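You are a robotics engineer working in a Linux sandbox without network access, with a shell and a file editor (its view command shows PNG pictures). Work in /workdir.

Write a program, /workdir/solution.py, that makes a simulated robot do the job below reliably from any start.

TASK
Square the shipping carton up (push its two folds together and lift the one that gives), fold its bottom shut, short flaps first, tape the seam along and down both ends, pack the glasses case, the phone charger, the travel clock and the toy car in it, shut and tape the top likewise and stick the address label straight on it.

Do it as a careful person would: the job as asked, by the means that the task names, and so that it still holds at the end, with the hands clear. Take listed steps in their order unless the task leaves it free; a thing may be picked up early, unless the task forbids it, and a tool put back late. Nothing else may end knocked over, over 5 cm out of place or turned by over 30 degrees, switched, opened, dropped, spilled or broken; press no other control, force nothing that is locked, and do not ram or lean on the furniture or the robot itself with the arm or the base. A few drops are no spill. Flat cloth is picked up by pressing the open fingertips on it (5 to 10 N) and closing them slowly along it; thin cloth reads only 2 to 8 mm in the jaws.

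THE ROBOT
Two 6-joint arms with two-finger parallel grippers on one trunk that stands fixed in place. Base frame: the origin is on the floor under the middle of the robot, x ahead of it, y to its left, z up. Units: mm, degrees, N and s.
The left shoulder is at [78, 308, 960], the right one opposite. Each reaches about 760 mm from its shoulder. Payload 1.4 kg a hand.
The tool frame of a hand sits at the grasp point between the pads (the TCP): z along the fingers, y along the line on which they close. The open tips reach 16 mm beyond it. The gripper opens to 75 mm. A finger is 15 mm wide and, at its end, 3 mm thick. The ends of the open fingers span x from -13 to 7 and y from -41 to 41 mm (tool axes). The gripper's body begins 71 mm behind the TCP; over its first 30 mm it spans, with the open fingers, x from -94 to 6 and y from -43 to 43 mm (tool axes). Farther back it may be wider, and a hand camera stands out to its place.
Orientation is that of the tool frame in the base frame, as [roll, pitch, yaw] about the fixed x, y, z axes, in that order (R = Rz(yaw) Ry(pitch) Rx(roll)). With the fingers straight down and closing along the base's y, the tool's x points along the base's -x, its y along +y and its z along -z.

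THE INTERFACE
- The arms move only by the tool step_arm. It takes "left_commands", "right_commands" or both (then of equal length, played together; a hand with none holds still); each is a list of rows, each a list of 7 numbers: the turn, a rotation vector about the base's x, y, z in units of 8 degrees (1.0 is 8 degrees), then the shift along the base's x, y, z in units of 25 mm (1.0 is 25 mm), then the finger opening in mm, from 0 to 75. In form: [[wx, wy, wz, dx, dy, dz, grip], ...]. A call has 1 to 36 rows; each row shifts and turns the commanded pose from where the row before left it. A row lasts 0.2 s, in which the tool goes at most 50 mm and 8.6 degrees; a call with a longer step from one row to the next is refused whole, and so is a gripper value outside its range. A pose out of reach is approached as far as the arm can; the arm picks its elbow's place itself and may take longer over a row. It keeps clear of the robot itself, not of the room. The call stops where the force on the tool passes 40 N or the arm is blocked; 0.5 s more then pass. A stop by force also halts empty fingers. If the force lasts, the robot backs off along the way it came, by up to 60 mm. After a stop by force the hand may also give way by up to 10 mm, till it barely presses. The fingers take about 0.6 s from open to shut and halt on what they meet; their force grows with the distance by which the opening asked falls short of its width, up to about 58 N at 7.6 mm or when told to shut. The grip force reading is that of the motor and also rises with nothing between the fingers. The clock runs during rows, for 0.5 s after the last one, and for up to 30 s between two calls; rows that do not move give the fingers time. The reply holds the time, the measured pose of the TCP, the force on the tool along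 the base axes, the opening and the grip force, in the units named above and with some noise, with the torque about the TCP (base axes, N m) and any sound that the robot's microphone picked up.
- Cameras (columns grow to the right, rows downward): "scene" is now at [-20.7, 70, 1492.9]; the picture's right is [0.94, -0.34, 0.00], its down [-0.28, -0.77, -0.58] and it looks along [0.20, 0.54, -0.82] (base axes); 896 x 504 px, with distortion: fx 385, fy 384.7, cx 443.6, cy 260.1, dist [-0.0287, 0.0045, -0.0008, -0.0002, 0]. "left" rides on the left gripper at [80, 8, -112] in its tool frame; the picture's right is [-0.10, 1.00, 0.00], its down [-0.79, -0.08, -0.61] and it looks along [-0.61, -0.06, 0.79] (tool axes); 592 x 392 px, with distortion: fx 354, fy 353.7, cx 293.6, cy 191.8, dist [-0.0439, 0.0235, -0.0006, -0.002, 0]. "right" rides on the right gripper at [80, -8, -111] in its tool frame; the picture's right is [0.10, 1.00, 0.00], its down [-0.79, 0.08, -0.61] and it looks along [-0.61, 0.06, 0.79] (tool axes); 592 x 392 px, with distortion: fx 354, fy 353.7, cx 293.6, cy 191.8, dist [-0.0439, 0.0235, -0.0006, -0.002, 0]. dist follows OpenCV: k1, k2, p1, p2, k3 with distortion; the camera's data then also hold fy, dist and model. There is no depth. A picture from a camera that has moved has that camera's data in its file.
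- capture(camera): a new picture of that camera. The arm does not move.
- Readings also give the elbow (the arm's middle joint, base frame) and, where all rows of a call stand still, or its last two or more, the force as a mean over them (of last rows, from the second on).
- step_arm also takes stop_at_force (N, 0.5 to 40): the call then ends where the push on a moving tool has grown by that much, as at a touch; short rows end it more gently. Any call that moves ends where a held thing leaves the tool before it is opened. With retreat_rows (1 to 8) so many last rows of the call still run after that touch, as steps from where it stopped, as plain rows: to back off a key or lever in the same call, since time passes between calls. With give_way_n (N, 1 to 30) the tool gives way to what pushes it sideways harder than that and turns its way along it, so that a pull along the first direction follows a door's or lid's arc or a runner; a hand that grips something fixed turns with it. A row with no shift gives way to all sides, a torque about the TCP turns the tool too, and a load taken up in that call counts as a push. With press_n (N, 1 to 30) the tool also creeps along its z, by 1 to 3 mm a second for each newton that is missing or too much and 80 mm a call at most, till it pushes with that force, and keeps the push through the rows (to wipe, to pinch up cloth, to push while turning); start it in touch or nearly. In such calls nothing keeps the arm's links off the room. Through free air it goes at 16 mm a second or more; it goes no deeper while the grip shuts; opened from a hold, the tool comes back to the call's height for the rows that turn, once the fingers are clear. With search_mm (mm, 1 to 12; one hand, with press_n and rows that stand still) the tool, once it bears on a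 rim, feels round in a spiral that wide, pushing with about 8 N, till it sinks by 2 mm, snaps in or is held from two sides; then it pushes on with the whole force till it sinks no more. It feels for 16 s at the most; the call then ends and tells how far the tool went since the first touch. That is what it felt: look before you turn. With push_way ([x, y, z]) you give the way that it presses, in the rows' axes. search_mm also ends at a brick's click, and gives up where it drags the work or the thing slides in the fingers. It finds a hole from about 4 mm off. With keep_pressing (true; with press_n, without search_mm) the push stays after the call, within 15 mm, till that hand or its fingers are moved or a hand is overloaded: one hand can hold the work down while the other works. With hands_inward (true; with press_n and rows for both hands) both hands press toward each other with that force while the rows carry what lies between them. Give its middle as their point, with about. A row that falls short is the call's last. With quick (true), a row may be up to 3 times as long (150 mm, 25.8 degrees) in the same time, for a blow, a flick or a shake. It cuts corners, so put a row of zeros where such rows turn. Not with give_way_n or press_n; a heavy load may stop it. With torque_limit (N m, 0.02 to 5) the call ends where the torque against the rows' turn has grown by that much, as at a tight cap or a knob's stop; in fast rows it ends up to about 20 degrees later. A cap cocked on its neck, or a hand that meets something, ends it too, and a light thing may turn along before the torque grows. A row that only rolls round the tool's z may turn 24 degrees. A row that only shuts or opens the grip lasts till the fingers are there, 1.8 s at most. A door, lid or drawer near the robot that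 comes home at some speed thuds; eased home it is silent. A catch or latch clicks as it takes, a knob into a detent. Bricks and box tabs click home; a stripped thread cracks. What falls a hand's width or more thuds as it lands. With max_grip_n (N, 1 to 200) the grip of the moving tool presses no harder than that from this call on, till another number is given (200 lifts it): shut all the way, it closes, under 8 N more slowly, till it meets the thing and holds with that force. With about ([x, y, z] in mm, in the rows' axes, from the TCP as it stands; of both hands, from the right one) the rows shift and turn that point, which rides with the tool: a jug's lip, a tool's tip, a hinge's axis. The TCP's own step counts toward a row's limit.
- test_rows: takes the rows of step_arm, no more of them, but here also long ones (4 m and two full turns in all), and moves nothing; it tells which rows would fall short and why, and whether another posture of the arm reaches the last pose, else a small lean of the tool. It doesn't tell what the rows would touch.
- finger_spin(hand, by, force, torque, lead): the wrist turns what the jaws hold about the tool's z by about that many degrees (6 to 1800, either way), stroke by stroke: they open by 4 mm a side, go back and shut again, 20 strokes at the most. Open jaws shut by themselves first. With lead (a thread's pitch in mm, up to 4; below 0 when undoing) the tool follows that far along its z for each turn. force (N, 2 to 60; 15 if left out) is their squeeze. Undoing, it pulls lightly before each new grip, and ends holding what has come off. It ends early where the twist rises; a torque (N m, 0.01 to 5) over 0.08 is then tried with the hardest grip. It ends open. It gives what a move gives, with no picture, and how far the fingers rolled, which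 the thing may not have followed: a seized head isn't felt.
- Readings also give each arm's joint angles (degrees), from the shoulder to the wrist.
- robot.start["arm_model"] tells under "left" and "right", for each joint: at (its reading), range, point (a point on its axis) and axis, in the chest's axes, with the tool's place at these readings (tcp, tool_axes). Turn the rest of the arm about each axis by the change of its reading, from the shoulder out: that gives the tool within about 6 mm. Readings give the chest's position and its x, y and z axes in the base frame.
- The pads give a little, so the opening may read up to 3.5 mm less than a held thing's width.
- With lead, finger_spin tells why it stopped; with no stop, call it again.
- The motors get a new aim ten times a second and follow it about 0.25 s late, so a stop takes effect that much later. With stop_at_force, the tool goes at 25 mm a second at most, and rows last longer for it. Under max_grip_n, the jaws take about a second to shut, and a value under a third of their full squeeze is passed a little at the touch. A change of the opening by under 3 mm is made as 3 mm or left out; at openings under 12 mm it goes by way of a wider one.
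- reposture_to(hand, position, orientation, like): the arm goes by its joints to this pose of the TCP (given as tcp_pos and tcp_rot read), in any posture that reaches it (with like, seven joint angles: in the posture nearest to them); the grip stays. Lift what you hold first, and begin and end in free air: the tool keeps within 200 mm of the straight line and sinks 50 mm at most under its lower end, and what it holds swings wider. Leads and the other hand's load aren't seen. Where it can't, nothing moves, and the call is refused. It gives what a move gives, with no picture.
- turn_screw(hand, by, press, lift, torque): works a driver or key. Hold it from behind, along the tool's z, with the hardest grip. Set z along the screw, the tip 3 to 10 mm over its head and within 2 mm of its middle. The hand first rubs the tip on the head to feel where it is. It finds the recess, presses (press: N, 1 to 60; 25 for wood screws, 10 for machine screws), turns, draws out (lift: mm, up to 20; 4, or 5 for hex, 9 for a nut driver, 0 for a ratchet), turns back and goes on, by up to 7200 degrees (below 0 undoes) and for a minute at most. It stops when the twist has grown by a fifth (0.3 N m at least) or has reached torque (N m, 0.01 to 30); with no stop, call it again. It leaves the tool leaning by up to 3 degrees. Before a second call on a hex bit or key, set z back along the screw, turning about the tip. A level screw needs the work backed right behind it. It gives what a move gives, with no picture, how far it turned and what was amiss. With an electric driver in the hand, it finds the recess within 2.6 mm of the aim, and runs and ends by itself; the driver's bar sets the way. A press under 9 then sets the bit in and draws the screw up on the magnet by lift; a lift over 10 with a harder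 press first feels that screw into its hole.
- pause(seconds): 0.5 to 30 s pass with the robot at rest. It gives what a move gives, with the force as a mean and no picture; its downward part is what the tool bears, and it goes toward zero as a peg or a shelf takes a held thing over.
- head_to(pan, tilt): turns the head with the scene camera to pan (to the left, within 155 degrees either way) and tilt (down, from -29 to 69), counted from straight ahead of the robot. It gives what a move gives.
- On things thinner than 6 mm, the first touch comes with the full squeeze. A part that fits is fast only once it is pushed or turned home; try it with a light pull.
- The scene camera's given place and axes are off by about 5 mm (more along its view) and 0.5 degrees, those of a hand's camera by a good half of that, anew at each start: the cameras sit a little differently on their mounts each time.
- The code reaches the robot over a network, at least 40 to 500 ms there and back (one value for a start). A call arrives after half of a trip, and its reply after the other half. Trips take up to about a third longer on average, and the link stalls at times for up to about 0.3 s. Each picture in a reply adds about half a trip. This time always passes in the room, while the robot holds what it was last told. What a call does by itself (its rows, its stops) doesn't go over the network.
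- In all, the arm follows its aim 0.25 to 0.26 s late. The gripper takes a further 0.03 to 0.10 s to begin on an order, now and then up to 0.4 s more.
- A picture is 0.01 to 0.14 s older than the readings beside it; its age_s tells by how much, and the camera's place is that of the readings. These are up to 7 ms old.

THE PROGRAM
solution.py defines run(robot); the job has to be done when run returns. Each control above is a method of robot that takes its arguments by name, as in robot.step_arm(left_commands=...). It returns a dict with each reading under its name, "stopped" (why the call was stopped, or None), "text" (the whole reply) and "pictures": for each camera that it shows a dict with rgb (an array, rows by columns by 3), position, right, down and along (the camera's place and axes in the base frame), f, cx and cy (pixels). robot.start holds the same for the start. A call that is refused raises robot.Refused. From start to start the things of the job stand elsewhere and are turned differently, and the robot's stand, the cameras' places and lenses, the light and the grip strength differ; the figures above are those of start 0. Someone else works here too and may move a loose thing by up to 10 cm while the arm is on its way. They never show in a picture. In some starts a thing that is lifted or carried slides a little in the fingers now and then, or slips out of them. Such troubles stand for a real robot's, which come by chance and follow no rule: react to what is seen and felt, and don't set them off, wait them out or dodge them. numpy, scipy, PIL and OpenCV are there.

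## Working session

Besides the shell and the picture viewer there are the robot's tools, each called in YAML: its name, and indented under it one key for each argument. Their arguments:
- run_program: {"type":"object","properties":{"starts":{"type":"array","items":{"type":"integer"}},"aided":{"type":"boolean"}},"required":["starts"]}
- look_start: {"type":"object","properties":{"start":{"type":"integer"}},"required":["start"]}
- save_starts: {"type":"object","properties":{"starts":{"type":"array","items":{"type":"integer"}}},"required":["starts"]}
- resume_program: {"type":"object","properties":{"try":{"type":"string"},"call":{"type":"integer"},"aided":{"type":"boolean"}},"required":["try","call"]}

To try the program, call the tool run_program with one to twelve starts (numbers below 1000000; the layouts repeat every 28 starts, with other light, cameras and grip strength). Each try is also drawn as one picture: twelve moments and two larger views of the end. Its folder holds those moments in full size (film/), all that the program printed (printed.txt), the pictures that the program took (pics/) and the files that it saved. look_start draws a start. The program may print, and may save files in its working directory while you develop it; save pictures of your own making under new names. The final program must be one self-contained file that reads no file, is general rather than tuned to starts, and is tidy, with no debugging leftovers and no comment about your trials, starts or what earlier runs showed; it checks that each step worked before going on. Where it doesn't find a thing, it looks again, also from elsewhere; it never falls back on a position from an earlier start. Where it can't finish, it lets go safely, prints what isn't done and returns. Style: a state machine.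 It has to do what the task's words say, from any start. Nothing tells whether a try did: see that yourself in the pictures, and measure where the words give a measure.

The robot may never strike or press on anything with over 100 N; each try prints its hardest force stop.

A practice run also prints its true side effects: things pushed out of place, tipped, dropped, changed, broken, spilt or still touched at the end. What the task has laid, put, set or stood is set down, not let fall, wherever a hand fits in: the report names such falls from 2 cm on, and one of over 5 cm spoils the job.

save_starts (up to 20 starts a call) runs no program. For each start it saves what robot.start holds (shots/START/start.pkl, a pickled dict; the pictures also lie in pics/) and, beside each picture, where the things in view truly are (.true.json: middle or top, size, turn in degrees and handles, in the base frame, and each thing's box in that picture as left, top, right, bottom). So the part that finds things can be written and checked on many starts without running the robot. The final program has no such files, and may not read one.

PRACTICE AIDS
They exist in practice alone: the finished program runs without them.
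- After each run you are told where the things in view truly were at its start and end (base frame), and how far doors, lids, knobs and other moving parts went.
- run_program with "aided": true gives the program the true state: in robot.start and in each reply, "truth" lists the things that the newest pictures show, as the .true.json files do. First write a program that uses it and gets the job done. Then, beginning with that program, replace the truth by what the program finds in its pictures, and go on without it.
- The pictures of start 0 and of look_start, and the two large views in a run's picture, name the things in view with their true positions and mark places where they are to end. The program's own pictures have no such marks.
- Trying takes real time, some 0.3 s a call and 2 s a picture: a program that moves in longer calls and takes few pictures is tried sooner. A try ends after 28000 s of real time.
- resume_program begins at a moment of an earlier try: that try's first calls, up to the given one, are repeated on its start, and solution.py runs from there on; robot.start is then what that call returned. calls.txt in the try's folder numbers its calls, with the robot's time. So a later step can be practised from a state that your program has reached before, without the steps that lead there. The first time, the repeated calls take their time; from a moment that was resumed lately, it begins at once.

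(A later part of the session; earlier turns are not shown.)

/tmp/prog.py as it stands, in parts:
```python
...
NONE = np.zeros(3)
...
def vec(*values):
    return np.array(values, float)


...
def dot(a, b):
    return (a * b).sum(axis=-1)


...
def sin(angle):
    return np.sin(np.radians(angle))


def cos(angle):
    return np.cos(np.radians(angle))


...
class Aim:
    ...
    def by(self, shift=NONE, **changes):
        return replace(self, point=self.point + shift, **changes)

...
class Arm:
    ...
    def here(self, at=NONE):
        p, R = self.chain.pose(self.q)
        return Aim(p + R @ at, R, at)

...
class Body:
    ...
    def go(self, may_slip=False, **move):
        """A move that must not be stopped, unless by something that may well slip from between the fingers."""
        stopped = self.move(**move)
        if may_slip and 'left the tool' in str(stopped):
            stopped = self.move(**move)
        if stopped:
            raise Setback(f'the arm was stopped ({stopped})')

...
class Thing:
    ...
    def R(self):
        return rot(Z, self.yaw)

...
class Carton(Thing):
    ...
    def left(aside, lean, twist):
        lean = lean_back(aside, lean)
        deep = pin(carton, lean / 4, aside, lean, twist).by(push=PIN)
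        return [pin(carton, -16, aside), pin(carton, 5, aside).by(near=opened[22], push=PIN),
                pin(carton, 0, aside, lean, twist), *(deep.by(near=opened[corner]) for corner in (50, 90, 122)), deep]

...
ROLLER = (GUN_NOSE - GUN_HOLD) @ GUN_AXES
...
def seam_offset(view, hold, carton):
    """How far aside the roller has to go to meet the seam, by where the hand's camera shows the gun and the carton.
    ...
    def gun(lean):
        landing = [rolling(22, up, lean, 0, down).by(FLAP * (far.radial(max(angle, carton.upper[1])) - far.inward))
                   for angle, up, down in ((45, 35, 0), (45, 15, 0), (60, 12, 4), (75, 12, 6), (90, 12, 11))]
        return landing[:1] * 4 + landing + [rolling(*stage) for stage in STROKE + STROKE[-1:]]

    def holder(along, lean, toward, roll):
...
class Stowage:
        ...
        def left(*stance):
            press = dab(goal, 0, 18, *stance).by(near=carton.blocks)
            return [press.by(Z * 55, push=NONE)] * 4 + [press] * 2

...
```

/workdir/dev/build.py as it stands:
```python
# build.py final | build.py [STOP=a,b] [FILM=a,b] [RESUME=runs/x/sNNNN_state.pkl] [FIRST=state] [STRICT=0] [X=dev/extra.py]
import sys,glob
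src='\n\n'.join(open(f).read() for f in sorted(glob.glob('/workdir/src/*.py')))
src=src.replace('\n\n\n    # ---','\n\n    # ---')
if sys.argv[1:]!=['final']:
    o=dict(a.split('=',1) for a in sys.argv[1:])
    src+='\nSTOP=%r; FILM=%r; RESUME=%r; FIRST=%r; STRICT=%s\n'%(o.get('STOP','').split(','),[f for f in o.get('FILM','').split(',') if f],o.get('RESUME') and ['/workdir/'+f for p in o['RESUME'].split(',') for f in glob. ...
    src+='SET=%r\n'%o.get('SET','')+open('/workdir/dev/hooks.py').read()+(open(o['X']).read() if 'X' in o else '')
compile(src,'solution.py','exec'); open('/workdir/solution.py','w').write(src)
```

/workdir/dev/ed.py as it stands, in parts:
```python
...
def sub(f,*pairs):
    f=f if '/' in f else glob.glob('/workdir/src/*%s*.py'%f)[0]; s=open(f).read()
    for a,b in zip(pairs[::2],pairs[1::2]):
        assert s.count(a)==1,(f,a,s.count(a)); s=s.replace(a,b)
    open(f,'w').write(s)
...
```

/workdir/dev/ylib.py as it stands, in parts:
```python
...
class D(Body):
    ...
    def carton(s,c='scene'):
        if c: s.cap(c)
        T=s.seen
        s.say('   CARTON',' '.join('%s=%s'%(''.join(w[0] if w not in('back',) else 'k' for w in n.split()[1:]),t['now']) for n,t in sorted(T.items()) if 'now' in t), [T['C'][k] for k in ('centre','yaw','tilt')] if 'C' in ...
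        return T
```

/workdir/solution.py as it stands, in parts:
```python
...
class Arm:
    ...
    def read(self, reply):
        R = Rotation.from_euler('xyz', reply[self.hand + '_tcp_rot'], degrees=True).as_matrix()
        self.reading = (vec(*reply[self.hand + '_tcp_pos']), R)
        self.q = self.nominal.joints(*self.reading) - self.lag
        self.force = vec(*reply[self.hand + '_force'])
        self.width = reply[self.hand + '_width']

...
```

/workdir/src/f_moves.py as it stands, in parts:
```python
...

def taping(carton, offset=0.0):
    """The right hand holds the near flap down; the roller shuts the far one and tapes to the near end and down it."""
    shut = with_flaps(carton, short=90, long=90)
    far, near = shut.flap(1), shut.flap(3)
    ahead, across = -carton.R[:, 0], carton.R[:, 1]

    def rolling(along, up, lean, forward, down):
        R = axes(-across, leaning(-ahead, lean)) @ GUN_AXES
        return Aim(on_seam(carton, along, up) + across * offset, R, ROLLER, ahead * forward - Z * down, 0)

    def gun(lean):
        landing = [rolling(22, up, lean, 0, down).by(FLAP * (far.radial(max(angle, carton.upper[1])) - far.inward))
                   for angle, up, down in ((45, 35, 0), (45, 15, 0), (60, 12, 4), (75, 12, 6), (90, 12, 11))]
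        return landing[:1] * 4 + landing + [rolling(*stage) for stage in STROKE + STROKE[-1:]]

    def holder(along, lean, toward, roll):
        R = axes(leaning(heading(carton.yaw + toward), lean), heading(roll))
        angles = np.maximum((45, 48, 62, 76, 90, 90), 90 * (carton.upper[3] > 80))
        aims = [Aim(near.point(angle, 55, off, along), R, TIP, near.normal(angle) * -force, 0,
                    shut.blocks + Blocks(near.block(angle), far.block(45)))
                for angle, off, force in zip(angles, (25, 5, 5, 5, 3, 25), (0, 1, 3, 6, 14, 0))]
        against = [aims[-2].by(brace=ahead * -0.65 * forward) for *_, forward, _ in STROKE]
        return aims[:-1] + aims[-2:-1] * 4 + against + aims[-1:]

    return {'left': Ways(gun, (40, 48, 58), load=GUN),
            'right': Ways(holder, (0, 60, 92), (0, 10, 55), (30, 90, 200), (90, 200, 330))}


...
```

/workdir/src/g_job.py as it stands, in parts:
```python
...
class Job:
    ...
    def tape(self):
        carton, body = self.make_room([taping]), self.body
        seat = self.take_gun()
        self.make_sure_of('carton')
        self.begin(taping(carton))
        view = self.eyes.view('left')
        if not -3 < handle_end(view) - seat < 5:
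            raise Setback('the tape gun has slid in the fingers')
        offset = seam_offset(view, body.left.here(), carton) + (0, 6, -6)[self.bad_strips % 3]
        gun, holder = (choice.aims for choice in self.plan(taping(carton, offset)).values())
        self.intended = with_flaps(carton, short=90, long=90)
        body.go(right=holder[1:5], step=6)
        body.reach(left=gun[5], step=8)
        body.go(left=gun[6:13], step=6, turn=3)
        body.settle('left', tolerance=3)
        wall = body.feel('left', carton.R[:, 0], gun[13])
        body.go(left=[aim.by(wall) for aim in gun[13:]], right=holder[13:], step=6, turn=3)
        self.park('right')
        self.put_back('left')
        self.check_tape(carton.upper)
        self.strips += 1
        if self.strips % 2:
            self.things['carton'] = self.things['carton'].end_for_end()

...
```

```bash
cd /workdir; grep -n "STROKE = " src_*/f_moves.py
```

```text
src_074/f_moves.py:210:STROKE = ((-88, 10, 56, 1.5, 8), (-100, 14, 56, 0, 0), (-132, 12, 56, 0, 0), (-132, -26, 56, 0, 0),
src_079/f_moves.py:216:STROKE = ((-88, 10, 56, 1.5, 8), (-100, 14, 56, 0, 0), (-132, 12, 56, 0, 0), (-132, -26, 56, 0, 0),
src_091/f_moves.py:222:STROKE = ((-88, 10, 56, 1.5, 8), (-100, 14, 56, 0, 0), (-132, 12, 56, 0, 0), (-132, -26, 56, 0, 0),
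src_093/f_moves.py:223:STROKE = ((-88, 0, 10, 56, 1.5, 8), (-100, 0, 14, 56, 0, 0), (-134, 3, 12, 56, 0, 0), (-134, 3, -28, 56, 0, 0),
src_095/f_moves.py:223:STROKE = ((-88, 0, 10, 56, 1.5, 8), (-100, 0, 14, 56, 0, 0), (-134, 3, 12, 56, 0, 0), (-134, 3, -28, 56, 0, 0),
src_100/f_moves.py:229:STROKE = ((-89, 0, 10, 56, 1.5, 8), (-100, 0, 14, 56, 0, 0), (-134, 3, 12, 56, 0, 0), (-134, 3, -23, 56, 0, 0),
src_105/f_moves.py:235:STROKE = ((-89, 10, 56, 1.5, 8), (-100, 14, 56, 0, 0), (-134, 12, 56, 0, 0), (-134, -23, 56, 0, 0),
src_108/f_moves.py:234:STROKE = ((-89, 10, 56, 1.5, 8), (-100, 14, 56, 0, 0), (-134, 12, 56, 0, 0), (-134, -23, 56, 0, 0),
src_113/f_moves.py:240:STROKE = ((-89, 10, 56, 1.5, 8), (-100, 14, 56, 0, 0), (-134, 12, 56, 0, 0), (-134, -23, 56, 0, 0),
src_118/f_moves.py:246:STROKE = ((-89, 10, 56, 1.5, 8), (-100, 14, 56, 0, 0), (-134, 12, 56, 0, 0), (-134, -23, 56, 0, 0),
```

```bash
cd /workdir && python3 - <<'E'
exec(open('dev/ed.py').read())
sub('f_moves',"(-134, -23, 56, 0, 0),\n          (-117, -23, 56, -6, 0)","(-134, -18, 56, 0, 0),\n          (-117, -18, 56, -6, 0)")
E
python3 dev/build.py RESUME='118_start129/s0171*' STOP=tip_over STRICT=4 && python3 -c "import solution" && grep -n "STROKE = " -A2 solution.py
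```

```text
1604:STROKE = ((-89, 10, 56, 1.5, 8), (-100, 14, 56, 0, 0), (-134, 12, 56, 0, 0), (-134, -18, 56, 0, 0),
1605-          (-117, -18, 56, -6, 0), (-118, -61, 56, -6, 1), (-120, -61, 45, -7, 0), (-124, -61, 33, -7, 0),
1606-          (-143, -56, 38, 0, 0), (-143, 20, 42, 0, 0))
```

resume_program:
  try: "118_start129"
  call: 171
  aided: true

```text
start 129: the program ran to its end; ended at 982 s after 215 calls; force stops 0; side effects: none; picture: runs/126_start129/film.png
truly, at the start (base frame, mm): shipping carton middle [499.0, 9.0, 742.0], turned -78.0 degrees; glasses case middle [363.0, -372.0, 762.0], turned 3.0 degrees; shipping carton inside top [455.0, -1.0, 818.0], turned -78.0 degrees; phone charger middle [288.0, -465.0, 758.0], turned -3.0 degrees; travel clock middle [363.0, -466.0, 772.0], turned 6.0 degrees; toy car middle [441.0, -465.0, 763.0], turned 4.0 degrees; address label middle [574.0, -423.0, 815.0], turned -84.0 degrees; lost property tray middle [364.0, -418.0, 747.0], turned 1.0 degrees; shipping carton left bottom flap middle [409.0, 25.0, 748.0], turned to 0.0 degrees (shut 90.0, open 0.0); shipping carton front bottom flap middle [412.0, -10.0, 742.0], turned to 0.0 degrees (shut 90.0, open 0.0); shipping carton left wall middle [492.0, 43.0, 748.0], turned to 2.0 degrees (shut 90.0, open 0.0); shipping carton back bottom flap middle [443.0, -156.0, 751.0], turned to 0.0 degrees (shut 90.0, open 0.0); label feeder middle [600.0, -420.0, 777.0], turned -84.0 degrees; shipping carton right bottom flap middle [454.0, -190.0, 744.0], turned to -0.0 degrees (shut 90.0, open 0.0); shipping carton left top flap middle [575.0, 61.0, 748.0], turned to 0.0 degrees (shut 90.0, open 0.0); shipping carton back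 wall middle [530.0, -138.0, 751.0], turned to 178.0 degrees (shut 90.0, open 0.0)
truly, at the end (base frame, mm): shipping carton middle [563.0, -69.0, 866.0], turned 120.0 degrees; glasses case middle [363.0, -372.0, 762.0], turned 3.0 degrees; shipping carton inside top [497.0, -107.0, 911.0], turned 120.0 degrees; phone charger middle [288.0, -465.0, 758.0], turned -3.0 degrees; travel clock middle [363.0, -466.0, 772.0], turned 6.0 degrees; toy car middle [441.0, -465.0, 763.0], turned 4.0 degrees; address label middle [574.0, -423.0, 815.0], turned -84.0 degrees
truly, parts that move: shipping carton left bottom flap turns from 90 (shut) to 0 (open) degrees: 0 at the start, 0 to 166.3 on the way, 92.4 at the end; shipping carton front bottom flap turns from 90 (shut) to 0 (open) degrees: 0 at the start, 0 to 90.4 on the way, 90.2 at the end; shipping carton left wall turns from 90 (shut) to 0 (open) degrees: 2 at the start, 2 to 135 on the way, 87.4 at the end; shipping carton back bottom flap turns from 90 (shut) to 0 (open) degrees: 0 at the start, -8.6 to 90.4 on the way, 90.4 at the end; shipping carton right bottom flap turns from 90 (shut) to 0 (open) degrees: -0 at the start, -0 to 165 on the way, 92.3 at the end; shipping carton left top flap turns from 90 (shut) to 0 (open) degrees: 0 at the start, 0 to 0 on the way, -0 at the end; shipping carton back wall turns from 90 (shut) to 0 (open) degrees: 178 at the start, 45 to 178 on the way, 92.6 at the end; shipping carton front top flap turns from 90 (shut) to 0 (open) degrees: 0 at the start, 0 to 3.5 on the way, 0.4 at the end
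282 tape the tape has not stuck all the way
332 tape the tape has not stuck all the way
```

```bash
cd /workdir; grep -n "tape\|feel\|stuck" runs/126_start129/log.txt | cut -c1-170 | head -110
```

```text
1:resumed 171 tape 0.7
2:== tape 171 t 0 cpu 0.6
15:194 tape r 5,-2,-4 p14 w0 kbf=53 lbf=92 rbf=92 C=386,-10,866/-41/90 R[28  1 77] b48 y-4
16:195 tape l 0,0,3 p0 w22 kbf=53 lbf=92 rbf=92 C=386,-10,866/-41/90 R[30 11 61] b49 y-3
18:198 tape l -3,-1,-6 p0 w22 lbf=92 rbf=92 C=386,-10,866/-41/90 R[-128   -2  -26] b57 y-4
20:200 feel l 0,14,-2 p4 w22 lbf=92 rbf=92 C=386,-9,866/-41/90 R[-121    7  -29] b53 y-3
21:  feel [-6.4  6.  -0. ]
23:202 tape l 0,2,2 p0 w22 r 1,-1,-5 p0 w0 lbf=92 rbf=92 C=381,-12,866/-42/90 R[-148    6   16] b42 y-3
28:  tape ##########
30:  tape ########
31:== tape 215 t 542.3 cpu 25.9
56:260 tape r -3,-3,-3 p14 w0 lbf=92 rbf=92 C=515,-92,866/113/90 R[25 -7 29] b48 y-1
57:261 tape l 2,1,2 p0 w22 lbf=92 rbf=92 C=515,-92,866/113/90 R[24  1 11] b49 y0
59:267 tape l -4,4,-10 p0 w22 lbf=92 rbf=92 C=515,-92,866/113/90 R[-137   -2  -32] b55 y-1
61:269 feel l 0,12,-11 p4 w22 lbf=92 rbf=92 C=515,-92,866/113/90 R[-129    5  -38] b53 y1
62:  feel [-4.1  9.5 -0. ]
64:271 tape l 1,2,2 p0 w22 r 0,-2,1 p0 w0 lbf=92 rbf=92 C=514,-95,866/112/90 R[-156    0   14] b41 y1
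69:  tape #####################
71:  tape ######..
72:SETBACK the tape has not stuck all the way ['tape', 'check_tape']
80:== tape 290 t 737.7 cpu 56.9
92:312 tape r -2,-4,-3 p14 w0 lbf=92 rbf=92 C=514,-95,866/112/90 R[24 -8 32] b48 y-1
93:313 tape l 1,3,2 p0 w22 lbf=92 rbf=92 C=514,-95,866/112/90 R[19  9 12] b48 y1
95:316 tape l -2,1,-4 p0 w22 lbf=92 rbf=92 C=514,-95,866/112/90 R[-135    5  -24] b56 y0
97:319 feel l -1,9,-12 p4 w22 lbf=92 rbf=92 C=514,-95,866/112/90 R[-128    9  -36] b54 y1
98:  feel [-2.9  7.1 -0. ]
100:321 tape l 0,-1,-2 p0 w22 r 0,-2,0 p0 w0 lbf=92 rbf=92 C=514,-99,866/111/90 R[-154    4   12] b42 y1
105:  tape #####################
107:  tape ######..
108:SETBACK the tape has not stuck all the way ['tape', 'check_tape']
115:== tape 340 t 848.2 cpu 60.7
134:366 tape r -3,-3,-4 p14 w0 lbf=92 rbf=92 C=564,-65,866/121/90 R[23 -3 27] b48 y-1
135:367 tape l -2,-4,2 p0 w22 lbf=92 rbf=92 C=564,-65,866/121/90 R[ 23 -10  10] b48 y-1
137:373 tape l -3,7,-7 p0 w22 lbf=92 rbf=92 C=564,-65,866/121/90 R[-141   -5  -29] b55 y0
139:376 feel l -1,9,-6 p4 w22 lbf=92 rbf=92 C=565,-66,867/121/90 R[-128   -3  -31] b55 y0
140:  feel [-3.8  6.4 -0. ]
142:378 tape l 2,-3,3 p0 w22 r -1,-2,-5 p0 w0 lbf=92 rbf=92 C=563,-69,866/120/90 R[-151   -6   16] b42 y0
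147:  tape #####################
148:  tape ########
```

```bash
cd /workdir && sed -n '16,24p;57,65p;93,101p;135,143p' runs/126_start129/log.txt | cut -c1-200; sed -n 130,236p src/b_arms.py; ls dev/*.py | head -80 | tr '\n' ' '
```

```text
195 tape l 0,0,3 p0 w22 kbf=53 lbf=92 rbf=92 C=386,-10,866/-41/90 R[30 11 61] b49 y-3
  >> 197 heard: rip, rip, rip, rip
198 tape l -3,-1,-6 p0 w22 lbf=92 rbf=92 C=386,-10,866/-41/90 R[-128   -2  -26] b57 y-4
  >> 200 heard: rip
200 feel l 0,14,-2 p4 w22 lbf=92 rbf=92 C=386,-9,866/-41/90 R[-121    7  -29] b53 y-3
  feel [-6.4  6.  -0. ]
  >> 201 heard: rip, snap
202 tape l 0,2,2 p0 w22 r 1,-1,-5 p0 w0 lbf=92 rbf=92 C=381,-12,866/-42/90 R[-148    6   16] b42 y-3
206 put_ l 1,0,2 p0 w22 lbf=92 rbf=92 C=381,-12,866/-42/90
261 tape l 2,1,2 p0 w22 lbf=92 rbf=92 C=515,-92,866/113/90 R[24  1 11] b49 y0
  >> 266 heard: rip, rip, rip, rip, rip
267 tape l -4,4,-10 p0 w22 lbf=92 rbf=92 C=515,-92,866/113/90 R[-137   -2  -32] b55 y-1
  >> 269 heard: snap, rip
269 feel l 0,12,-11 p4 w22 lbf=92 rbf=92 C=515,-92,866/113/90 R[-129    5  -38] b53 y1
  feel [-4.1  9.5 -0. ]
  >> 270 heard: rip, snap
271 tape l 1,2,2 p0 w22 r 0,-2,1 p0 w0 lbf=92 rbf=92 C=514,-95,866/112/90 R[-156    0   14] b41 y1
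275 put_ l 10,-1,8 p0 w22 rbf=92 rw=87 C=514,-95,866/112/90
313 tape l 1,3,2 p0 w22 lbf=92 rbf=92 C=514,-95,866/112/90 R[19  9 12] b48 y1
  >> 315 heard: rip, rip, rip, rip
316 tape l -2,1,-4 p0 w22 lbf=92 rbf=92 C=514,-95,866/112/90 R[-135    5  -24] b56 y0
  >> 319 heard: snap, rip
319 feel l -1,9,-12 p4 w22 lbf=92 rbf=92 C=514,-95,866/112/90 R[-128    9  -36] b54 y1
  feel [-2.9  7.1 -0. ]
  >> 320 heard: rip, snap
321 tape l 0,-1,-2 p0 w22 r 0,-2,0 p0 w0 lbf=92 rbf=92 C=514,-99,866/111/90 R[-154    4   12] b42 y1
325 put_ l 2,0,2 p0 w22 rbf=92 rw=87 C=514,-99,866/111/90
367 tape l -2,-4,2 p0 w22 lbf=92 rbf=92 C=564,-65,866/121/90 R[ 23 -10  10] b48 y-1
  >> 372 heard: rip, rip, rip, rip, rip
373 tape l -3,7,-7 p0 w22 lbf=92 rbf=92 C=564,-65,866/121/90 R[-141   -5  -29] b55 y0
  >> 376 heard: rip
376 feel l -1,9,-6 p4 w22 lbf=92 rbf=92 C=565,-66,867/121/90 R[-128   -3  -31] b55 y0
  feel [-3.8  6.4 -0. ]
  >> 377 heard: rip, snap
378 tape l 2,-3,3 p0 w22 r -1,-2,-5 p0 w0 lbf=92 rbf=92 C=563,-69,866/120/90 R[-151   -6   16] b42 y0
382 put_ l 3,-1,3 p0 w22 rbf=92 rw=87 C=563,-69,866/120/90

class Arm:
    """One arm's state, and the rows that bring its soft joints to an aim."""

    def __init__(self, hand, reply):
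        self.hand = hand
        self.nominal = self.chain = Chain(hand)
        self.lag = np.zeros(6)
        self.load, self.free_bias = Load(), np.zeros(6)
        self.read(reply)
        self.grip = min(75, round(self.width))
        self.forget()

    def read(self, reply):
        R = Rotation.from_euler('xyz', reply[self.hand + '_tcp_rot'], degrees=True).as_matrix()
        self.reading = (vec(*reply[self.hand + '_tcp_pos']), R)
        self.q = self.nominal.joints(*self.reading) - self.lag
        self.force = vec(*reply[self.hand + '_force'])
        self.width = reply[self.hand + '_width']

    def here(self, at=NONE):
        p, R = self.chain.pose(self.q)
        return Aim(p + R @ at, R, at)

    def joints(self, aim):
        return self.chain.joints(aim.tcp, aim.R)

    def posture(self, q):
        return Aim(*self.chain.pose(q))

    def balls(self, q, grip=None, load=None):
        balls, load = self.chain.balls(q, max(self.width, self.grip) if grip is None else grip), load or self.load
        if len(load.balls):
            balls = np.concatenate([balls, carried(load.balls, *self.chain.pose(q))], axis=-2)
        return balls

    def forget(self):
        """After a stop the robot commands about the pose that the tool has got to."""
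        self.adrift = True
        self.aim = self.here()
        self.way = np.zeros(6)
        self.bias = np.zeros(6)
        self.command = self.nominal.pose(self.q + self.lag + self.give(self.q, self.load.wrench(self.aim.R)))

    def take_up(self, load):
        self.load, self.free_bias = load, self.bias

    def let_go(self):
        self.load, self.bias = Load(), self.free_bias

    def give(self, q, wrench):
        """How far the joints yield when the tool exerts a wrench."""
        if not wrench.any():
            return np.zeros(6)
        return np.degrees(times(self.chain.jacobian(q), wrench) / 1000 / STIFFNESS)

    def rows_needed(self, aim, step, turn):
        return max(norm(aim.tcp - self.aim.tcp) / step, norm(rotvec(aim.R @ self.aim.R.T)) / turn,
                   norm(aim.push - self.aim.push) / 2.5, 1 if aim.grip is None else 1 + abs(aim.grip - self.grip) // 7)

    def rows_to(self, aim, count):
        old, old_grip, rows = self.aim, self.grip, []
        begin, swing = old.tcp + old.R @ aim.at, rotvec(aim.R @ old.R.T)
        last = self.joints(old)
        for s in np.arange(1, count + 1) / count:
            R = from_rotvec(swing * s) @ old.R
            q = self.chain.joints(begin + (aim.point - begin) * s - R @ aim.at, R)
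            self.way = np.clip(self.way + (q - last) / 0.15, -1, 1)
            self.lag = np.clip(self.lag + q - last, -LASH, LASH)
            if aim.grip is not None:
                self.grip = old_grip + (aim.grip - old_grip) * s
            wrench = old.wrench + (aim.wrench - old.wrench) * s
            wanted = q + self.lag + self.bias + SLACK * self.way + self.give(q, wrench + self.load.wrench(R))
            rows.append(self.row_to(*self.nominal.pose(np.clip(wanted, Q_LOW, Q_HIGH))))
            last = q
        self.aim = replace(aim, grip=None)
        return rows

    def row_to(self, p, R):
        shift, swing = p - self.command[0], rotvec(R @ self.command[1].T)
        share = min(1.0, 49 / max(norm(shift), 1e-9), 8.5 / max(norm(swing), 1e-9))
        self.command = (self.command[0] + shift * share, from_rotvec(swing * share) @ self.command[1])
        return [float(value) for value in (*swing * share / 8, *shift * share / 25, np.clip(self.grip, 0, 75))]

    def take_back(self, rows):
        """Strike rows that were not run from the command."""
        p, R = self.command
        for row in rows[::-1]:
            p, R = p - 25 * vec(*row[3:6]), from_rotvec(-8 * vec(*row[:3])) @ R
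        self.forget()
        self.command = p, R

    def correct(self):
        """Shift the command by what the joints have missed, and by their slack where they must turn back."""
        miss = self.joints(self.aim) - self.q
        way = np.sign(miss) * (abs(miss) > 0.06)
        self.bias = np.clip(self.bias + miss * abs(way), -2.0, 2.0)
        self.way = np.where(way * self.way < 0, 0.5 * way, self.way)

    def miss(self):
        return self.here(self.aim.at).point - self.aim.point

    def lack(self):
        """How far the tool has stayed behind in the way that it pushes."""
        return -dot(self.miss(), self.aim.push) / max(norm(self.aim.push), 1e-9)

    def is_there(self, tolerance):
dev/all.py dev/build.py dev/cam.py dev/cf.py dev/ch1.py dev/crop.py dev/e18.py dev/e22.py dev/e23.py dev/e31.py dev/e33.py dev/e36.py dev/e39.py dev/e40.py dev/e42.py dev/e48.py dev/ed.py dev/film.py dev/gunlib.py dev/hooks.py dev/jumps.py dev/k1.py dev/k10.py dev/k2.py dev/k3.py dev/k4.py dev/k5.py dev/k6.py dev/k7.py dev/k8.py dev/k9.py dev/kin.py dev/lab.py dev/lat.py dev/lat2.py dev/lat3.py dev/lf.py dev/mkstate.py dev/mock.py dev/mock_eyes.py dev/mont.py dev/motion.py dev/moved.py dev/p1.py dev/p2.py dev/p3.py dev/p4.py dev/p5.py dev/pics.py dev/pk.py dev/plane.py dev/pr3.py dev/pr4.py dev/probe081.py dev/probe_fit.py dev/probe_make.py dev/probe_make2.py dev/probe_make3.py dev/seen.py dev/shape.py dev/sq.py dev/state.py dev/surv.py dev/surv2.py dev/surv3.py dev/surv4.py dev/t1.py dev/t2.py dev/t3.py dev/tp.py dev/v1.py dev/v2.py dev/v3.py dev/vk.py dev/x1.py dev/x2.py dev/x_data.py dev/xlib.py dev/ylib.py 
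```

```bash
cd /workdir && ls runs/126_start129 | head -30; sed -n '260,270p' runs/126_start129/calls.txt | cut -c1-400; cat dev/hooks.py | head -120
```

```text
calls.txt
film
film.png
log.txt
pics
printed.txt
s0171_tape.pkl
s0215_tape.pkl
s0282_recover.pkl
s0290_tape.pkl
s0332_recover.pkl
s0340_tape.pkl
s0386_tip_over.pkl
settle.txt
shots.pkl
solution.py
260 667.6 s step_arm
261 669.1 s step_arm
262 670.2 s step_arm
263 671.4 s step_arm
264 672.4 s step_arm
265 673.5 s step_arm
266 681.6 s step_arm
267 683.9 s step_arm
268 685.0 s step_arm
269 687.0 s step_arm
270 695.2 s step_arm
# appended to the sources in development builds: logging, saving and resuming
import pickle,time,traceback,os
np.set_printoptions(precision=1,suppress=True,linewidth=220)
class Dev: truth=None; log=None; n=0; t=0; T={}; job=None; shots=None; tn={}
def say(*a):
    if Dev.log is None: Dev.log=open('log.txt','w')
    print(*[('%.1f'%x if isinstance(x,float) else x) for x in a],file=Dev.log,flush=True)
class Spy:
    def __init__(s,robot): s.r=robot; s.start=robot.start; s.Refused=robot.Refused
    def __getattr__(s,name):
        def call(**k):
            Dev.n+=1; r=getattr(s.r,name)(**k); Dev.t=r.get('time_s',Dev.t); Dev.truth=r.get('truth')
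            for t in r.get('truth') or []: n=t['name'].replace('shipping carton','C'); Dev.T[n]=t; Dev.tn[n]=Dev.n
            odd=[l[:260] for l in r['text'].split('\n') if l and not l.startswith(('taken','stops so far','time_s','chest','head p','left joints allow','right joints allow')+tuple(h+'_'+k for h in HANDS for k in ('tcp','force:','wrist','width','gripper_f','joint','elbow','mean')))]
            if odd: say('  >>',Dev.n,*odd)
            if name=='capture':
                Dev.shots=Dev.shots or open('shots.pkl','wb'); c=k['camera']
                pickle.dump((Dev.n,c,dict(r['pictures'][c],rgb=cv2.imencode('.png',np.asarray(r['pictures'][c]['rgb'],np.uint8))[1]),freeze(),r.get('truth'),[f.name for f in traceback.extract_stack()[-9:-2]],Dev.state),Dev.shots); Dev.shots.flush()
            return r
        return call
def freeze():
    j=Dev.job; return dict(arms=j.body.arms,eyes={k:v for k,v in j.eyes.__dict__.items() if k not in('robot','body')},job={k:v for k,v in j.__dict__.items() if k not in('robot','body','eyes')})
def thaw(j,d):
    for h in HANDS: j.body.arms[h].__dict__.update(d['arms'][h].__dict__)
    j.eyes.__dict__.update(d['eyes']); j.__dict__.update(d['job']); j.gun_home=j.gun_home or d['job'].get('gun_rest')
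def truth():
    T={n:t for n,t in Dev.T.items() if Dev.tn[n]==Dev.n}
    return ' '.join('%s=%.0f'%(''.join('k' if w=='back' else w[0] for w in n.split()[1:]),t['now']) for n,t in sorted(T.items()) if 'now' in t and abs(t['now'])>2.5 and abs(t['now']-90.5)>1.5 and n not in('C back wall','C left wall')[:1+(Dev.state!='square_up')])+(' C=%d,%d,%d/%d/%d'%(*T['C']['centre'],T['C']['yaw'],T['C']['tilt']) if 'C' in T else '')+''.join(' %s=%s'%(n,{k:v for k,v in t.items() if k not in('name','box','handles')}) for n,t in T.items() if 'tape' in n and 'gun' not in n)+gun_error(T)+''.join(' %s=%d,%d,%d/%d/%d'%(n.split()[1],*t['centre'],t['yaw'],t['tilt']) for n,t in T.items() if n in('glasses case','phone charger','travel clock','toy car','address label') and Dev.state in('pack','take_label','stick_label','smooth_label') and moved(n,t))
def moved(n,t,last={}):
    m=norm(last.get(n,NONE)-t['centre'])>1; last[n]=vec(*t['centre']); return m
def gun_error(T):
    a=Dev.job.body.left; t=T.get('red tape gun')
    if not t or a.load.weight<3: return ''
    g=t; C=T.get('C'); w=heading(g['yaw']-90)*sin(g['tilt'])+Z*cos(g['tilt']); u=rot(w,-10.4)@-unit(vec(*g['handles'][0])-g['centre'])
    if not C or g['tilt']<60: return ''
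    u=heading(g['yaw'])*math.sqrt(1-u[2]**2)+Z*u[2]; side=heading(g['yaw']-90); v0=cross(side,u); b=np.degrees(np.arcsin(np.clip(cos(g['tilt'])/v0[2],-1,1))); w=side*cos(b)+v0*sin(b)
    yaw=wrap(C['yaw']+45,180)-45; top=vec(*C['centre'])+heading(C['yaw']+90)*76.85*(1 if C['centre'][2]>830 else -1)+Z*52.5
    return ' R%s b%.0f y%.0f'%(((g['centre']+143*u-52*cross(w,u)-top)@rot(Z,yaw)).round().astype(int),np.degrees(np.arccos(-u[2])),g['yaw']-yaw)
_move=Body.move
def move(self,left=None,right=None,**k):
    st=[f.name for f in traceback.extract_stack()[-7:-1] if f.name!='move']; P=[[p] if isinstance(p,Aim) else list(p or []) for p in (left,right)]; left,right=P
    if max(map(len,P))>1 and 'follow' not in st and any(n in st for n in FILM):
        for i in range(max(map(len,P))):
            r=move(self,*[p and p[min(i,len(p)-1)] for p in P],**k)
            if r: break
        return r
    r=_move(self,left,right,**k)
    if 'follow' not in st and 'settle' not in st:
        say('%d %s'%(Dev.n,[n for n in st if n not in('go','reach')][-1][:4]),*['%s %d,%d,%d p%.0f w%.0f'%(a.hand[0],*a.miss().round(),norm(a.aim.push),a.width) for a,p in zip(self.arms.values(),(left,right)) if p],truth())
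        if FILM and any(n in st for n in FILM): [self.robot.capture(camera=c) for c in ('scene','right','left') if c=='scene' or c in FILM]
    return r
Body.move=move
_corr=Arm.correct; _settle=Body.settle
def corr(a): Dev.sl.append('%s%.1f'%(a.hand[0],norm(a.miss()))); _corr(a)
def settle(b,*h,**k):
    Dev.sl=[]; _settle(b,*h,**k); print(Dev.n,Dev.state,*Dev.sl,'=',*['%.1f'%norm(b.arms[x].miss()) for x in h],file=open('settle.txt','a'))
Arm.correct=corr; Body.settle=settle; Dev.state=''
_re=Body.restate
def restate(b,a):
    p=a.reading[0]; _re(b,a)
    if norm(a.reading[0]-p)>2 or a.adrift: say('  restate',a.hand[0],(a.reading[0]-p).round(),a.adrift)
Body.restate=restate
def tell(c): return '(%.0f %.0f %.1f) %s c%.0f %s'%(*c.centre[:2],c.yaw,'LS'[not c.lying],c.corner,np.round(c.upper).astype(int))
_match=match_carton
def match_carton(view,g,*a):
    c,sh=_match(view,g,*a); e=''
    if Dev.tn.get('C')==Dev.n: k=1 if any(c.lower) else 3; e='err %s %.1f'%(((c.flap(k).hinge+c.flap(k,-1).hinge)/2-Dev.T['C']['centre']).round(),c.yaw-Dev.T['C']['yaw'])
    say('  seen',Dev.n,tell(g),'->',tell(c),'%.2f'%sh,e,truth().split(' C=')[0]); return c,sh
_search=search
def search(view,t,*a,**k):
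    sc,f=_search(view,t,*a,**k)
    if Dev.n>50: say('  found',Dev.n,t.name,'%.2f'%sc,(f.centre-t.centre)[:2],'%.0f'%(f.yaw-t.yaw))
    return sc,f
_fe=fit_edges
def fit_edges(m,cues,*a,**k):
    r=_fe(m,cues,*a,**k)
    if len(cues)>5: say('  shares',*['%.0f'%(100*s) for s in np.percentile(r[1],(0,25,50))])
    return r
_sv=survey
def survey(v): r=_sv(v); say('  survey',*['%s %.2f'%(n,s) for n,(s,t) in r.items() if s<CONVINCING[n]+.06]); return r
_he=handle_end
def handle_end(v): r=_he(v); say('  handle',float(r)); return r
_ts=tape_shows
def tape_shows(*a): r=_ts(*a); say('  tape',''.join('.#'[int(x)] for x in r)); return r
def brief(ch): return ' '.join('%s %.0f/%.0f %s'%(h[0],c.room,c.merit,c.numbers.round().astype(int)) for h,c in ch.items())
def spy(cls,name,show):
    f=getattr(cls,name)
    def g(*a,**k): r=f(*a,**k); say('  '+name,show(r)); return r
    setattr(cls,name,g)
spy(Job,'plan',brief); spy(Body,'feel',lambda r:r)
Aim.brace=NONE
def register():
    import sys,types
    m=sys.modules.setdefault('prog',types.ModuleType('prog'))
    for c in (Chain,Arm,Aim,Load,Thing,Carton,Blocks,View,Flap): c.__module__='prog'; setattr(m,c.__name__,c)
register()
def run(robot):
    robot=Spy(robot)
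    if 'left_tcp_pos' not in robot.start: robot.start=robot.pause(seconds=0.5)
    job=Dev.job=Job(robot); state=job.look_round
    if RESUME:
        off=lambda s:sum(norm(s[2]['arms'][h].reading[0]-job.body.arms[h].reading[0]) for h in HANDS)
        n,name,d=st=min((pickle.load(open(f,'rb')) for f in RESUME),key=off); say('resumed',n,name,float(off(st))); [a.__dict__.update(adrift=True) for a in job.body.arms.values()]; thaw(job,d); Dev.n+=n; exec(SET); state=getattr(job,FIRST or name,None) or job.next_state()
    fails=0
    while state and state.__name__ not in STOP:
        job.in_a_row=fails; job.body.left.adrift=job.body.right.adrift=True; Dev.state=state.__name__; pickle.dump((Dev.n,state.__name__,freeze()),open('s%04d_%s.pkl'%(Dev.n,state.__name__),'wb')); say('==',state.__name__,Dev.n,'t',Dev.t,'cpu',time.process_time())
        try: state(); fails*=state==job.recover; state=job.next_state()
        except Exception as e:
            say(traceback.format_exc()[-700:] if not isinstance(e,Setback) else 'SETBACK %s %s'%(e,[f.name for f in traceback.extract_tb(e.__traceback__)][1:])); print(Dev.n,state.__name__,str(e)[:50]); fails+=1; job.setbacks+=1; state=job.recover
            if fails>=STRICT or not isinstance(e,Setback): return
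    name=state.__name__ if state else 'end'; pickle.dump((Dev.n,name,freeze()),open('s%04d_%s.pkl'%(Dev.n,name),'wb')); say('== stop',name,Dev.n,Dev.t)
    try: 'extra' in globals() and extra(job)
    except Exception as e: say(traceback.format_exc()[-700:]); print('extra failed',e)
```

```bash
cd /workdir && cat runs/126_start129/settle.txt | tr '\n' ';'; python3 - <<'E'
import re,glob,numpy as np
rows=[]
for f in sorted(f for p in '105 109 113 118'.split() for f in glob.glob('/workdir/runs/%s_*/log.txt'%p)):
    L=open(f).read().split('\n')
    for i,l in enumerate(L):
        m=re.match(r'(\d+) feel l (\S+),(\S+),(\S+) p(\d+) .*R\[ *(\S+) +(\S+) +(\S+)\] b(\d+)',l)
        if m: rows.append([int(m[k]) for k in (4,8,9,6)])
A=np.array(rows); print(); print(np.percentile(A[:,0],(0,5,25,50,75,95,100))); print(np.percentile(A[:,1]-A[:,0],(0,5,25,50,75,95,100))); print(np.corrcoef(A.T).round(2))
E
```

```text
174 tape l2.4 = 1.5;177 tape l2.4 = 1.9;181 tape l2.5 l1.7 = 1.2;192 tape l8.9 r3.8 l2.5 l3.8 l2.9 = 1.1 1.0;196 tape l2.6 = 0.7;199 tape l6.4 = 2.2;205 tape l5.5 = 0.6;214 tape l6.1 l2.6 l2.6 = 1.0;220 tape l2.4 r2.3 = 0.7 1.1;233 tape l6.6 r2.0 l6.4 l5.2 l2.1 = 7.7 1.1;241 tape l9.0 = 0.8;246 tape l4.1 l2.6 l2.9 = 1.7;248 tape = 1.2;258 tape l14.9 r2.9 l13.6 r2.9 l6.2 l2.2 = 2.0 0.5;265 tape l3.3 l3.1 l2.9 l3.2 = 3.2;268 tape l11.5 = 2.4;274 tape l3.4 = 0.7;281 tape l2.6 = 1.3;292 tape = 0.6;296 tape l2.8 l3.7 = 1.2;299 tape l3.6 = 0.7;310 tape l14.4 r3.6 l8.8 r2.6 l7.4 r2.2 l3.7 = 4.3 2.1;314 tape l4.4 = 1.1;318 tape l4.5 l3.4 = 2.6;324 tape l2.5 = 1.0;331 tape l4.0 = 1.7;343 tape = 1.7 1.8;350 tape = 1.6;354 tape l2.9 l3.9 = 1.8;356 tape = 1.1;364 tape l4.7 l3.6 = 1.3 1.6;371 tape l4.5 l1.5 l3.0 l3.9 = 2.5;375 tape l10.7 l4.1 = 1.5;381 tape l5.0 = 1.1;
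[-10.  -8.  -6.  -3.  -1.   2.   7.]
[-33. -28. -26. -25. -23. -20. -16.]
[[1.   0.8  0.51 0.09]
 [0.8  1.   0.6  0.06]
 [0.51 0.6  1.   0.09]
 [0.09 0.06 0.09 1.  ]]
```

```bash
cd /workdir && python3 - <<'E'
import re,glob,numpy as np
rows=[];pairs=[]
for f in sorted(f for p in '105 109 113 118 125 126'.split() for f in glob.glob('/workdir/runs/%s_*/log.txt'%p)):
    L=open(f).read().split('\n'); r=[]
    for i,l in enumerate(L):
        m=re.match(r'(\d+) feel l (\S+),(\S+),(\S+) p(\d+) .*C=\S+?/(\S+?)/\S+ R\[ *(\S+) +(\S+) +(\S+)\] b(\d+)',l)
        if m:
            yaw=np.radians((int(m[6])+45+90)%180-90-45); w=np.array([np.cos(yaw),np.sin(yaw)])
            r.append([round(w@[int(m[2]),int(m[3])]),int(m[4]),int(m[9]),int(m[10]),int(m[7])])
    rows+=r; pairs+=[a+b for a,b in zip(r,r[1:])]
    if r and min(x[2] for x in r)<-32: print(f[14:26],[tuple(x[:3]) for x in r])
A=np.array(rows); print(np.percentile(A[:,0],(0,5,25,50,75,95,100))); print(np.corrcoef(A.T).round(2)); print(np.polyfit(A[:,0],A[:,1],1),np.polyfit(A[:,0],A[:,2],1))
P=np.array(pairs); print([np.corrcoef(P[:,k],P[:,k+5])[0,1].round(2) for k in range(5)])
E
```

```text
105_start101 [(-6, -3, -30), (-3, -3, -30), (-6, -3, -28), (-4, -5, -34)]
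109_start102 [(-5, -6, -26), (-3, -7, -31), (-4, -8, -28), (-5, -8, -33)]
109_start104 [(-3, -2, -23), (-6, -10, -36), (-7, -8, -33), (-4, -5, -28)]
109_start113 [(-3, -6, -33), (-5, -3, -29), (-7, -2, -29), (-4, -1, -27)]
113_start114 [(-5, -4, -28), (-6, -9, -33), (-6, -6, -28), (-5, -5, -31)]
113_start116 [(-4, -9, -33), (-4, -10, -34), (-2, -6, -26), (-3, 0, -19)]
113_start118 [(-8, -2, -33), (-1, -5, -30)]
113_start119 [(-3, -7, -32), (-5, -8, -29), (-2, -4, -27), (-7, -9, -37), (-5, -7, -34)]
113_start120 [(-4, -8, -35), (-6, -6, -33), (-6, -4, -27), (-5, -6, -32)]
113_start122 [(-4, -5, -30), (-4, -6, -35), (-8, -5, -33), (-6, -3, -31)]
118_start129 [(-12, -3, -36), (-13, -4, -36)]
118_start130 [(-5, -5, -27), (-4, -8, -33), (-4, -5, -27), (-5, -6, -34)]
118_start131 [(-1, 1, -23), (-2, -6, -32), (-4, -3, -30), (-6, -6, -33)]
125_start129 [(-11, -8, -40), (-11, -5, -36), (-11, -5, -36), (-11, -8, -39)]
126_start129 [(-9, -2, -29), (-11, -11, -38), (-9, -12, -36), (-8, -6, -31)]
[-13.    -8.15  -5.    -4.    -2.     2.     4.  ]
[[ 1.    0.56  0.66  0.72 -0.13]
 [ 0.56  1.    0.8   0.52  0.09]
 [ 0.66  0.8   1.    0.63  0.02]
 [ 0.72  0.52  0.63  1.    0.03]
 [-0.13  0.09  0.02  0.03  1.  ]]
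[ 0.62912933 -1.12660625] [  1.00265978 -24.38388942]
[np.float64(0.67), np.float64(0.65), np.float64(0.57), np.float64(0.43), np.float64(-0.24)]
```

```bash
cd /workdir && grep -n "bad_strips\|def __init__" -B1 -A1 src/g_job.py | head -40; sed -n '/^class Job/,/def look_round/p' src/g_job.py | head -90
```

```text
8-
9:    def __init__(self, robot):
10-        self.robot = robot
--
16-        self.fallen = set()                      # what has slipped from a hand and lies where it fell
17:        self.strips = self.bad_strips = 0        # of tape; a seam takes two
18-        self.packed = []
--
468-            raise Setback('the tape gun has slid in the fingers')
469:        offset = seam_offset(view, body.left.here(), carton) + (0, 6, -6)[self.bad_strips % 3]
470-        gun, holder = (choice.aims for choice in self.plan(taping(carton, offset)).values())
--
495-        if not on_top.all() or tape_shows(view, end, across).mean() < 0.8:
496:            self.bad_strips += 1
497-            raise Setback('the tape has not stuck all the way')
class Job:
    """The state machine. Each state looks, acts, checks what came of it and returns the next state."""

    def __init__(self, robot):
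        self.robot = robot
        self.body = Body(robot)
        self.eyes = Eyes(robot, self.body)
        self.things = {}                         # what is on the table, by name
        self.intended = None                     # the carton as the step under way is to leave it
        self.gun_home = None                     # where the tape gun belongs
        self.fallen = set()                      # what has slipped from a hand and lies where it fell
        self.strips = self.bad_strips = 0        # of tape; a seam takes two
        self.packed = []
        self.label_hold = None                   # the label as it lay, and the hand's stance on it
        self.gun_back = self.labelled = self.smoothed = False
        self.setbacks = self.in_a_row = 0

    def run(self):
        state = self.next_state()
        while state and self.in_a_row < PATIENCE and self.setbacks < 5 * PATIENCE:
            state = self.go_through(state)
        if state:
            self.give_up()

    def go_through(self, state):
        self.body.start_afresh()
        try:
            state()
        except (Setback, ValueError, self.robot.Refused) as setback:
            print(f'{state.__name__}: {setback}')
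            self.in_a_row, self.setbacks = self.in_a_row + 1, self.setbacks + 1
            return self.recover
        if state != self.recover:
            self.in_a_row = 0
        return self.next_state()

    @property
    def least_room(self):
        """What the hands make do with; less when a step has failed before."""
        return max(0, SCANT - 3 * self.in_a_row)

    @property
    def restless(self):
        """Whether a step has failed so often that it is better tried at another spot."""
        return self.in_a_row in (2, 4)

    def next_state(self):
        """The first step that is not done yet."""
        if not self.things:
            return self.look_round
        carton = self.things['carton']
        due = ((self.calibrate, not self.eyes.calibrated),
               (self.lay_gun_flat, self.things['gun'].toppled),
               (self.square_up, carton.lying and carton.corner < 45),
               (self.tip_over, carton.lying or (self.strips == 2 and not any(carton.lower))),
               (self.pack, self.strips == 2 and len(self.packed) < len(GOODS)),
               (self.fold_short_flaps, min(carton.upper[::2]) < 50),
               (self.fold_long_flaps, min(carton.upper[1::2]) < 33),
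               (self.tape, self.strips < 4),
               (self.tidy_gun, not self.gun_back),
               (self.take_label, not self.label_hold),
               (self.stick_label, not self.labelled),
               (self.smooth_label, not self.smoothed))
        return next((state for state, is_due in due if is_due), None)

    def not_done(self):
        carton = self.things.get('carton')
        steps = (('squaring the carton up', not carton or carton.corner < 45),
                 ('shutting and taping its bottom', self.strips < 2),
                 *((f'packing the {name}', name not in self.packed) for name in GOODS),
                 ('shutting and taping its top', self.strips < 4),
                 ('putting the tape gun back', self.strips and not self.gun_back),
                 ('sticking the label on', not self.smoothed))
        return [step for step, is_open in steps if is_open]

    def obstacles(self, *spared):
        return sum((thing.bulk for name, thing in self.things.items() if name not in spared), TRUNK)

    def room(self, ways, *spared):
        return least(plan(self.body, self.obstacles('carton', *spared), ways))

    def plan(self, ways, *spared):
        chosen = plan(self.body, self.obstacles('carton', *spared), ways)
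        if least(chosen) < self.least_room:
            raise Setback('the hands have no room')
        return chosen

    def gaps_round(self, carton, places):
        """At each place (x, y, yaw), how far the carton keeps from other things and its middle part from the edge."""
        table, obstacles = self.things['table'], self.obstacles('carton') + self.gun_home.bulk
```

```bash
cd /workdir && python3 - <<'E'
exec(open('dev/ed.py').read())
sub('f_moves',"""(-134, 12, 56, 0, 0), (-134, -18, 56, 0, 0),
          (-117, -18, 56, -6, 0), (-118, -61, 56, -6, 1), (-120, -61, 45, -7, 0), (-124, -61, 33, -7, 0),
          (-143, -56, 38, 0, 0), (-143, 20, 42, 0, 0))""","""(-134, 12, 56, 0, 0), (-134, -21, 56, 0, 0),
          (-120, -21, 56, -6, 0), (-121, -61, 56, -6, 1), (-123, -61, 45, -7, 0), (-127, -61, 33, -7, 0),
          (-145, -56, 38, 0, 0), (-145, 20, 42, 0, 0))""",
"def taping(carton, offset=0.0):","def taping(carton, offset=NONE):",
"+ across * offset, R, ROLLER","+ offset, R, ROLLER")
sub('g_job',"""        offset = seam_offset(view, body.left.here(), carton) + (0, 6, -6)[self.bad_strips % 3]
""","""        aside = seam_offset(view, body.left.here(), carton) + (0, 6, -6)[self.bad_strips % 3]
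        offset = carton.R @ vec(self.wall_offset, aside, 0)
""","""        body.go(left=[aim.by(wall) for aim in gun[13:]], right=holder[13:], step=6, turn=3)
""","""        self.wall_offset = np.clip(self.wall_offset + 0.7 * dot(wall, carton.R[:, 0]), -8, 4)
        body.go(left=[aim.by(wall) for aim in gun[13:]], right=holder[13:], step=6, turn=3)
""","""        self.packed = []
""","""        self.wall_offset = 0.0                   # how far off its aim the roller tends to meet the end wall
        self.packed = []
""")
E
grep -n "taping(" src/*.py; awk 'length>120' src/*.py; python3 dev/build.py RESUME='126_start129/s0215*' STOP=tip_over STRICT=4 SET='job.wall_offset=-4.5' && python3 -c "import solution"; grep -n "^2[0-9][0-9] " runs/126_start129/calls.txt | sed -n 14,18p; head -3 runs/126_start129/calls.txt
```

```text
src/f_moves.py:312:def taping(carton, offset=NONE):
src/g_job.py:466:        self.begin(taping(carton))
src/g_job.py:472:        gun, holder = (choice.aims for choice in self.plan(taping(carton, offset)).values())
213:213 541.2 s step_arm
214:214 542.3 s step_arm
215:215 542.6 s capture
216:216 566.3 s reposture_to
217:217 569.2 s step_arm
1 0.9 s reposture_to
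2 2.0 s reposture_to
3 7.4 s step_arm
```

```bash
cd /workdir && python3 dev/build.py STRICT=6 && python3 -c "import solution" && rm -rf src_127 && cp -r src src_127 && grep -n "^RESUME\|^STOP\|^STRICT\|^FILM" solution.py | cut -c1-200; df -h . | tail -1
```

```text
2486:STOP=['']; FILM=[]; RESUME=None; FIRST=None; STRICT=6
/dev/vda        252G   17G   65G  21% /
```

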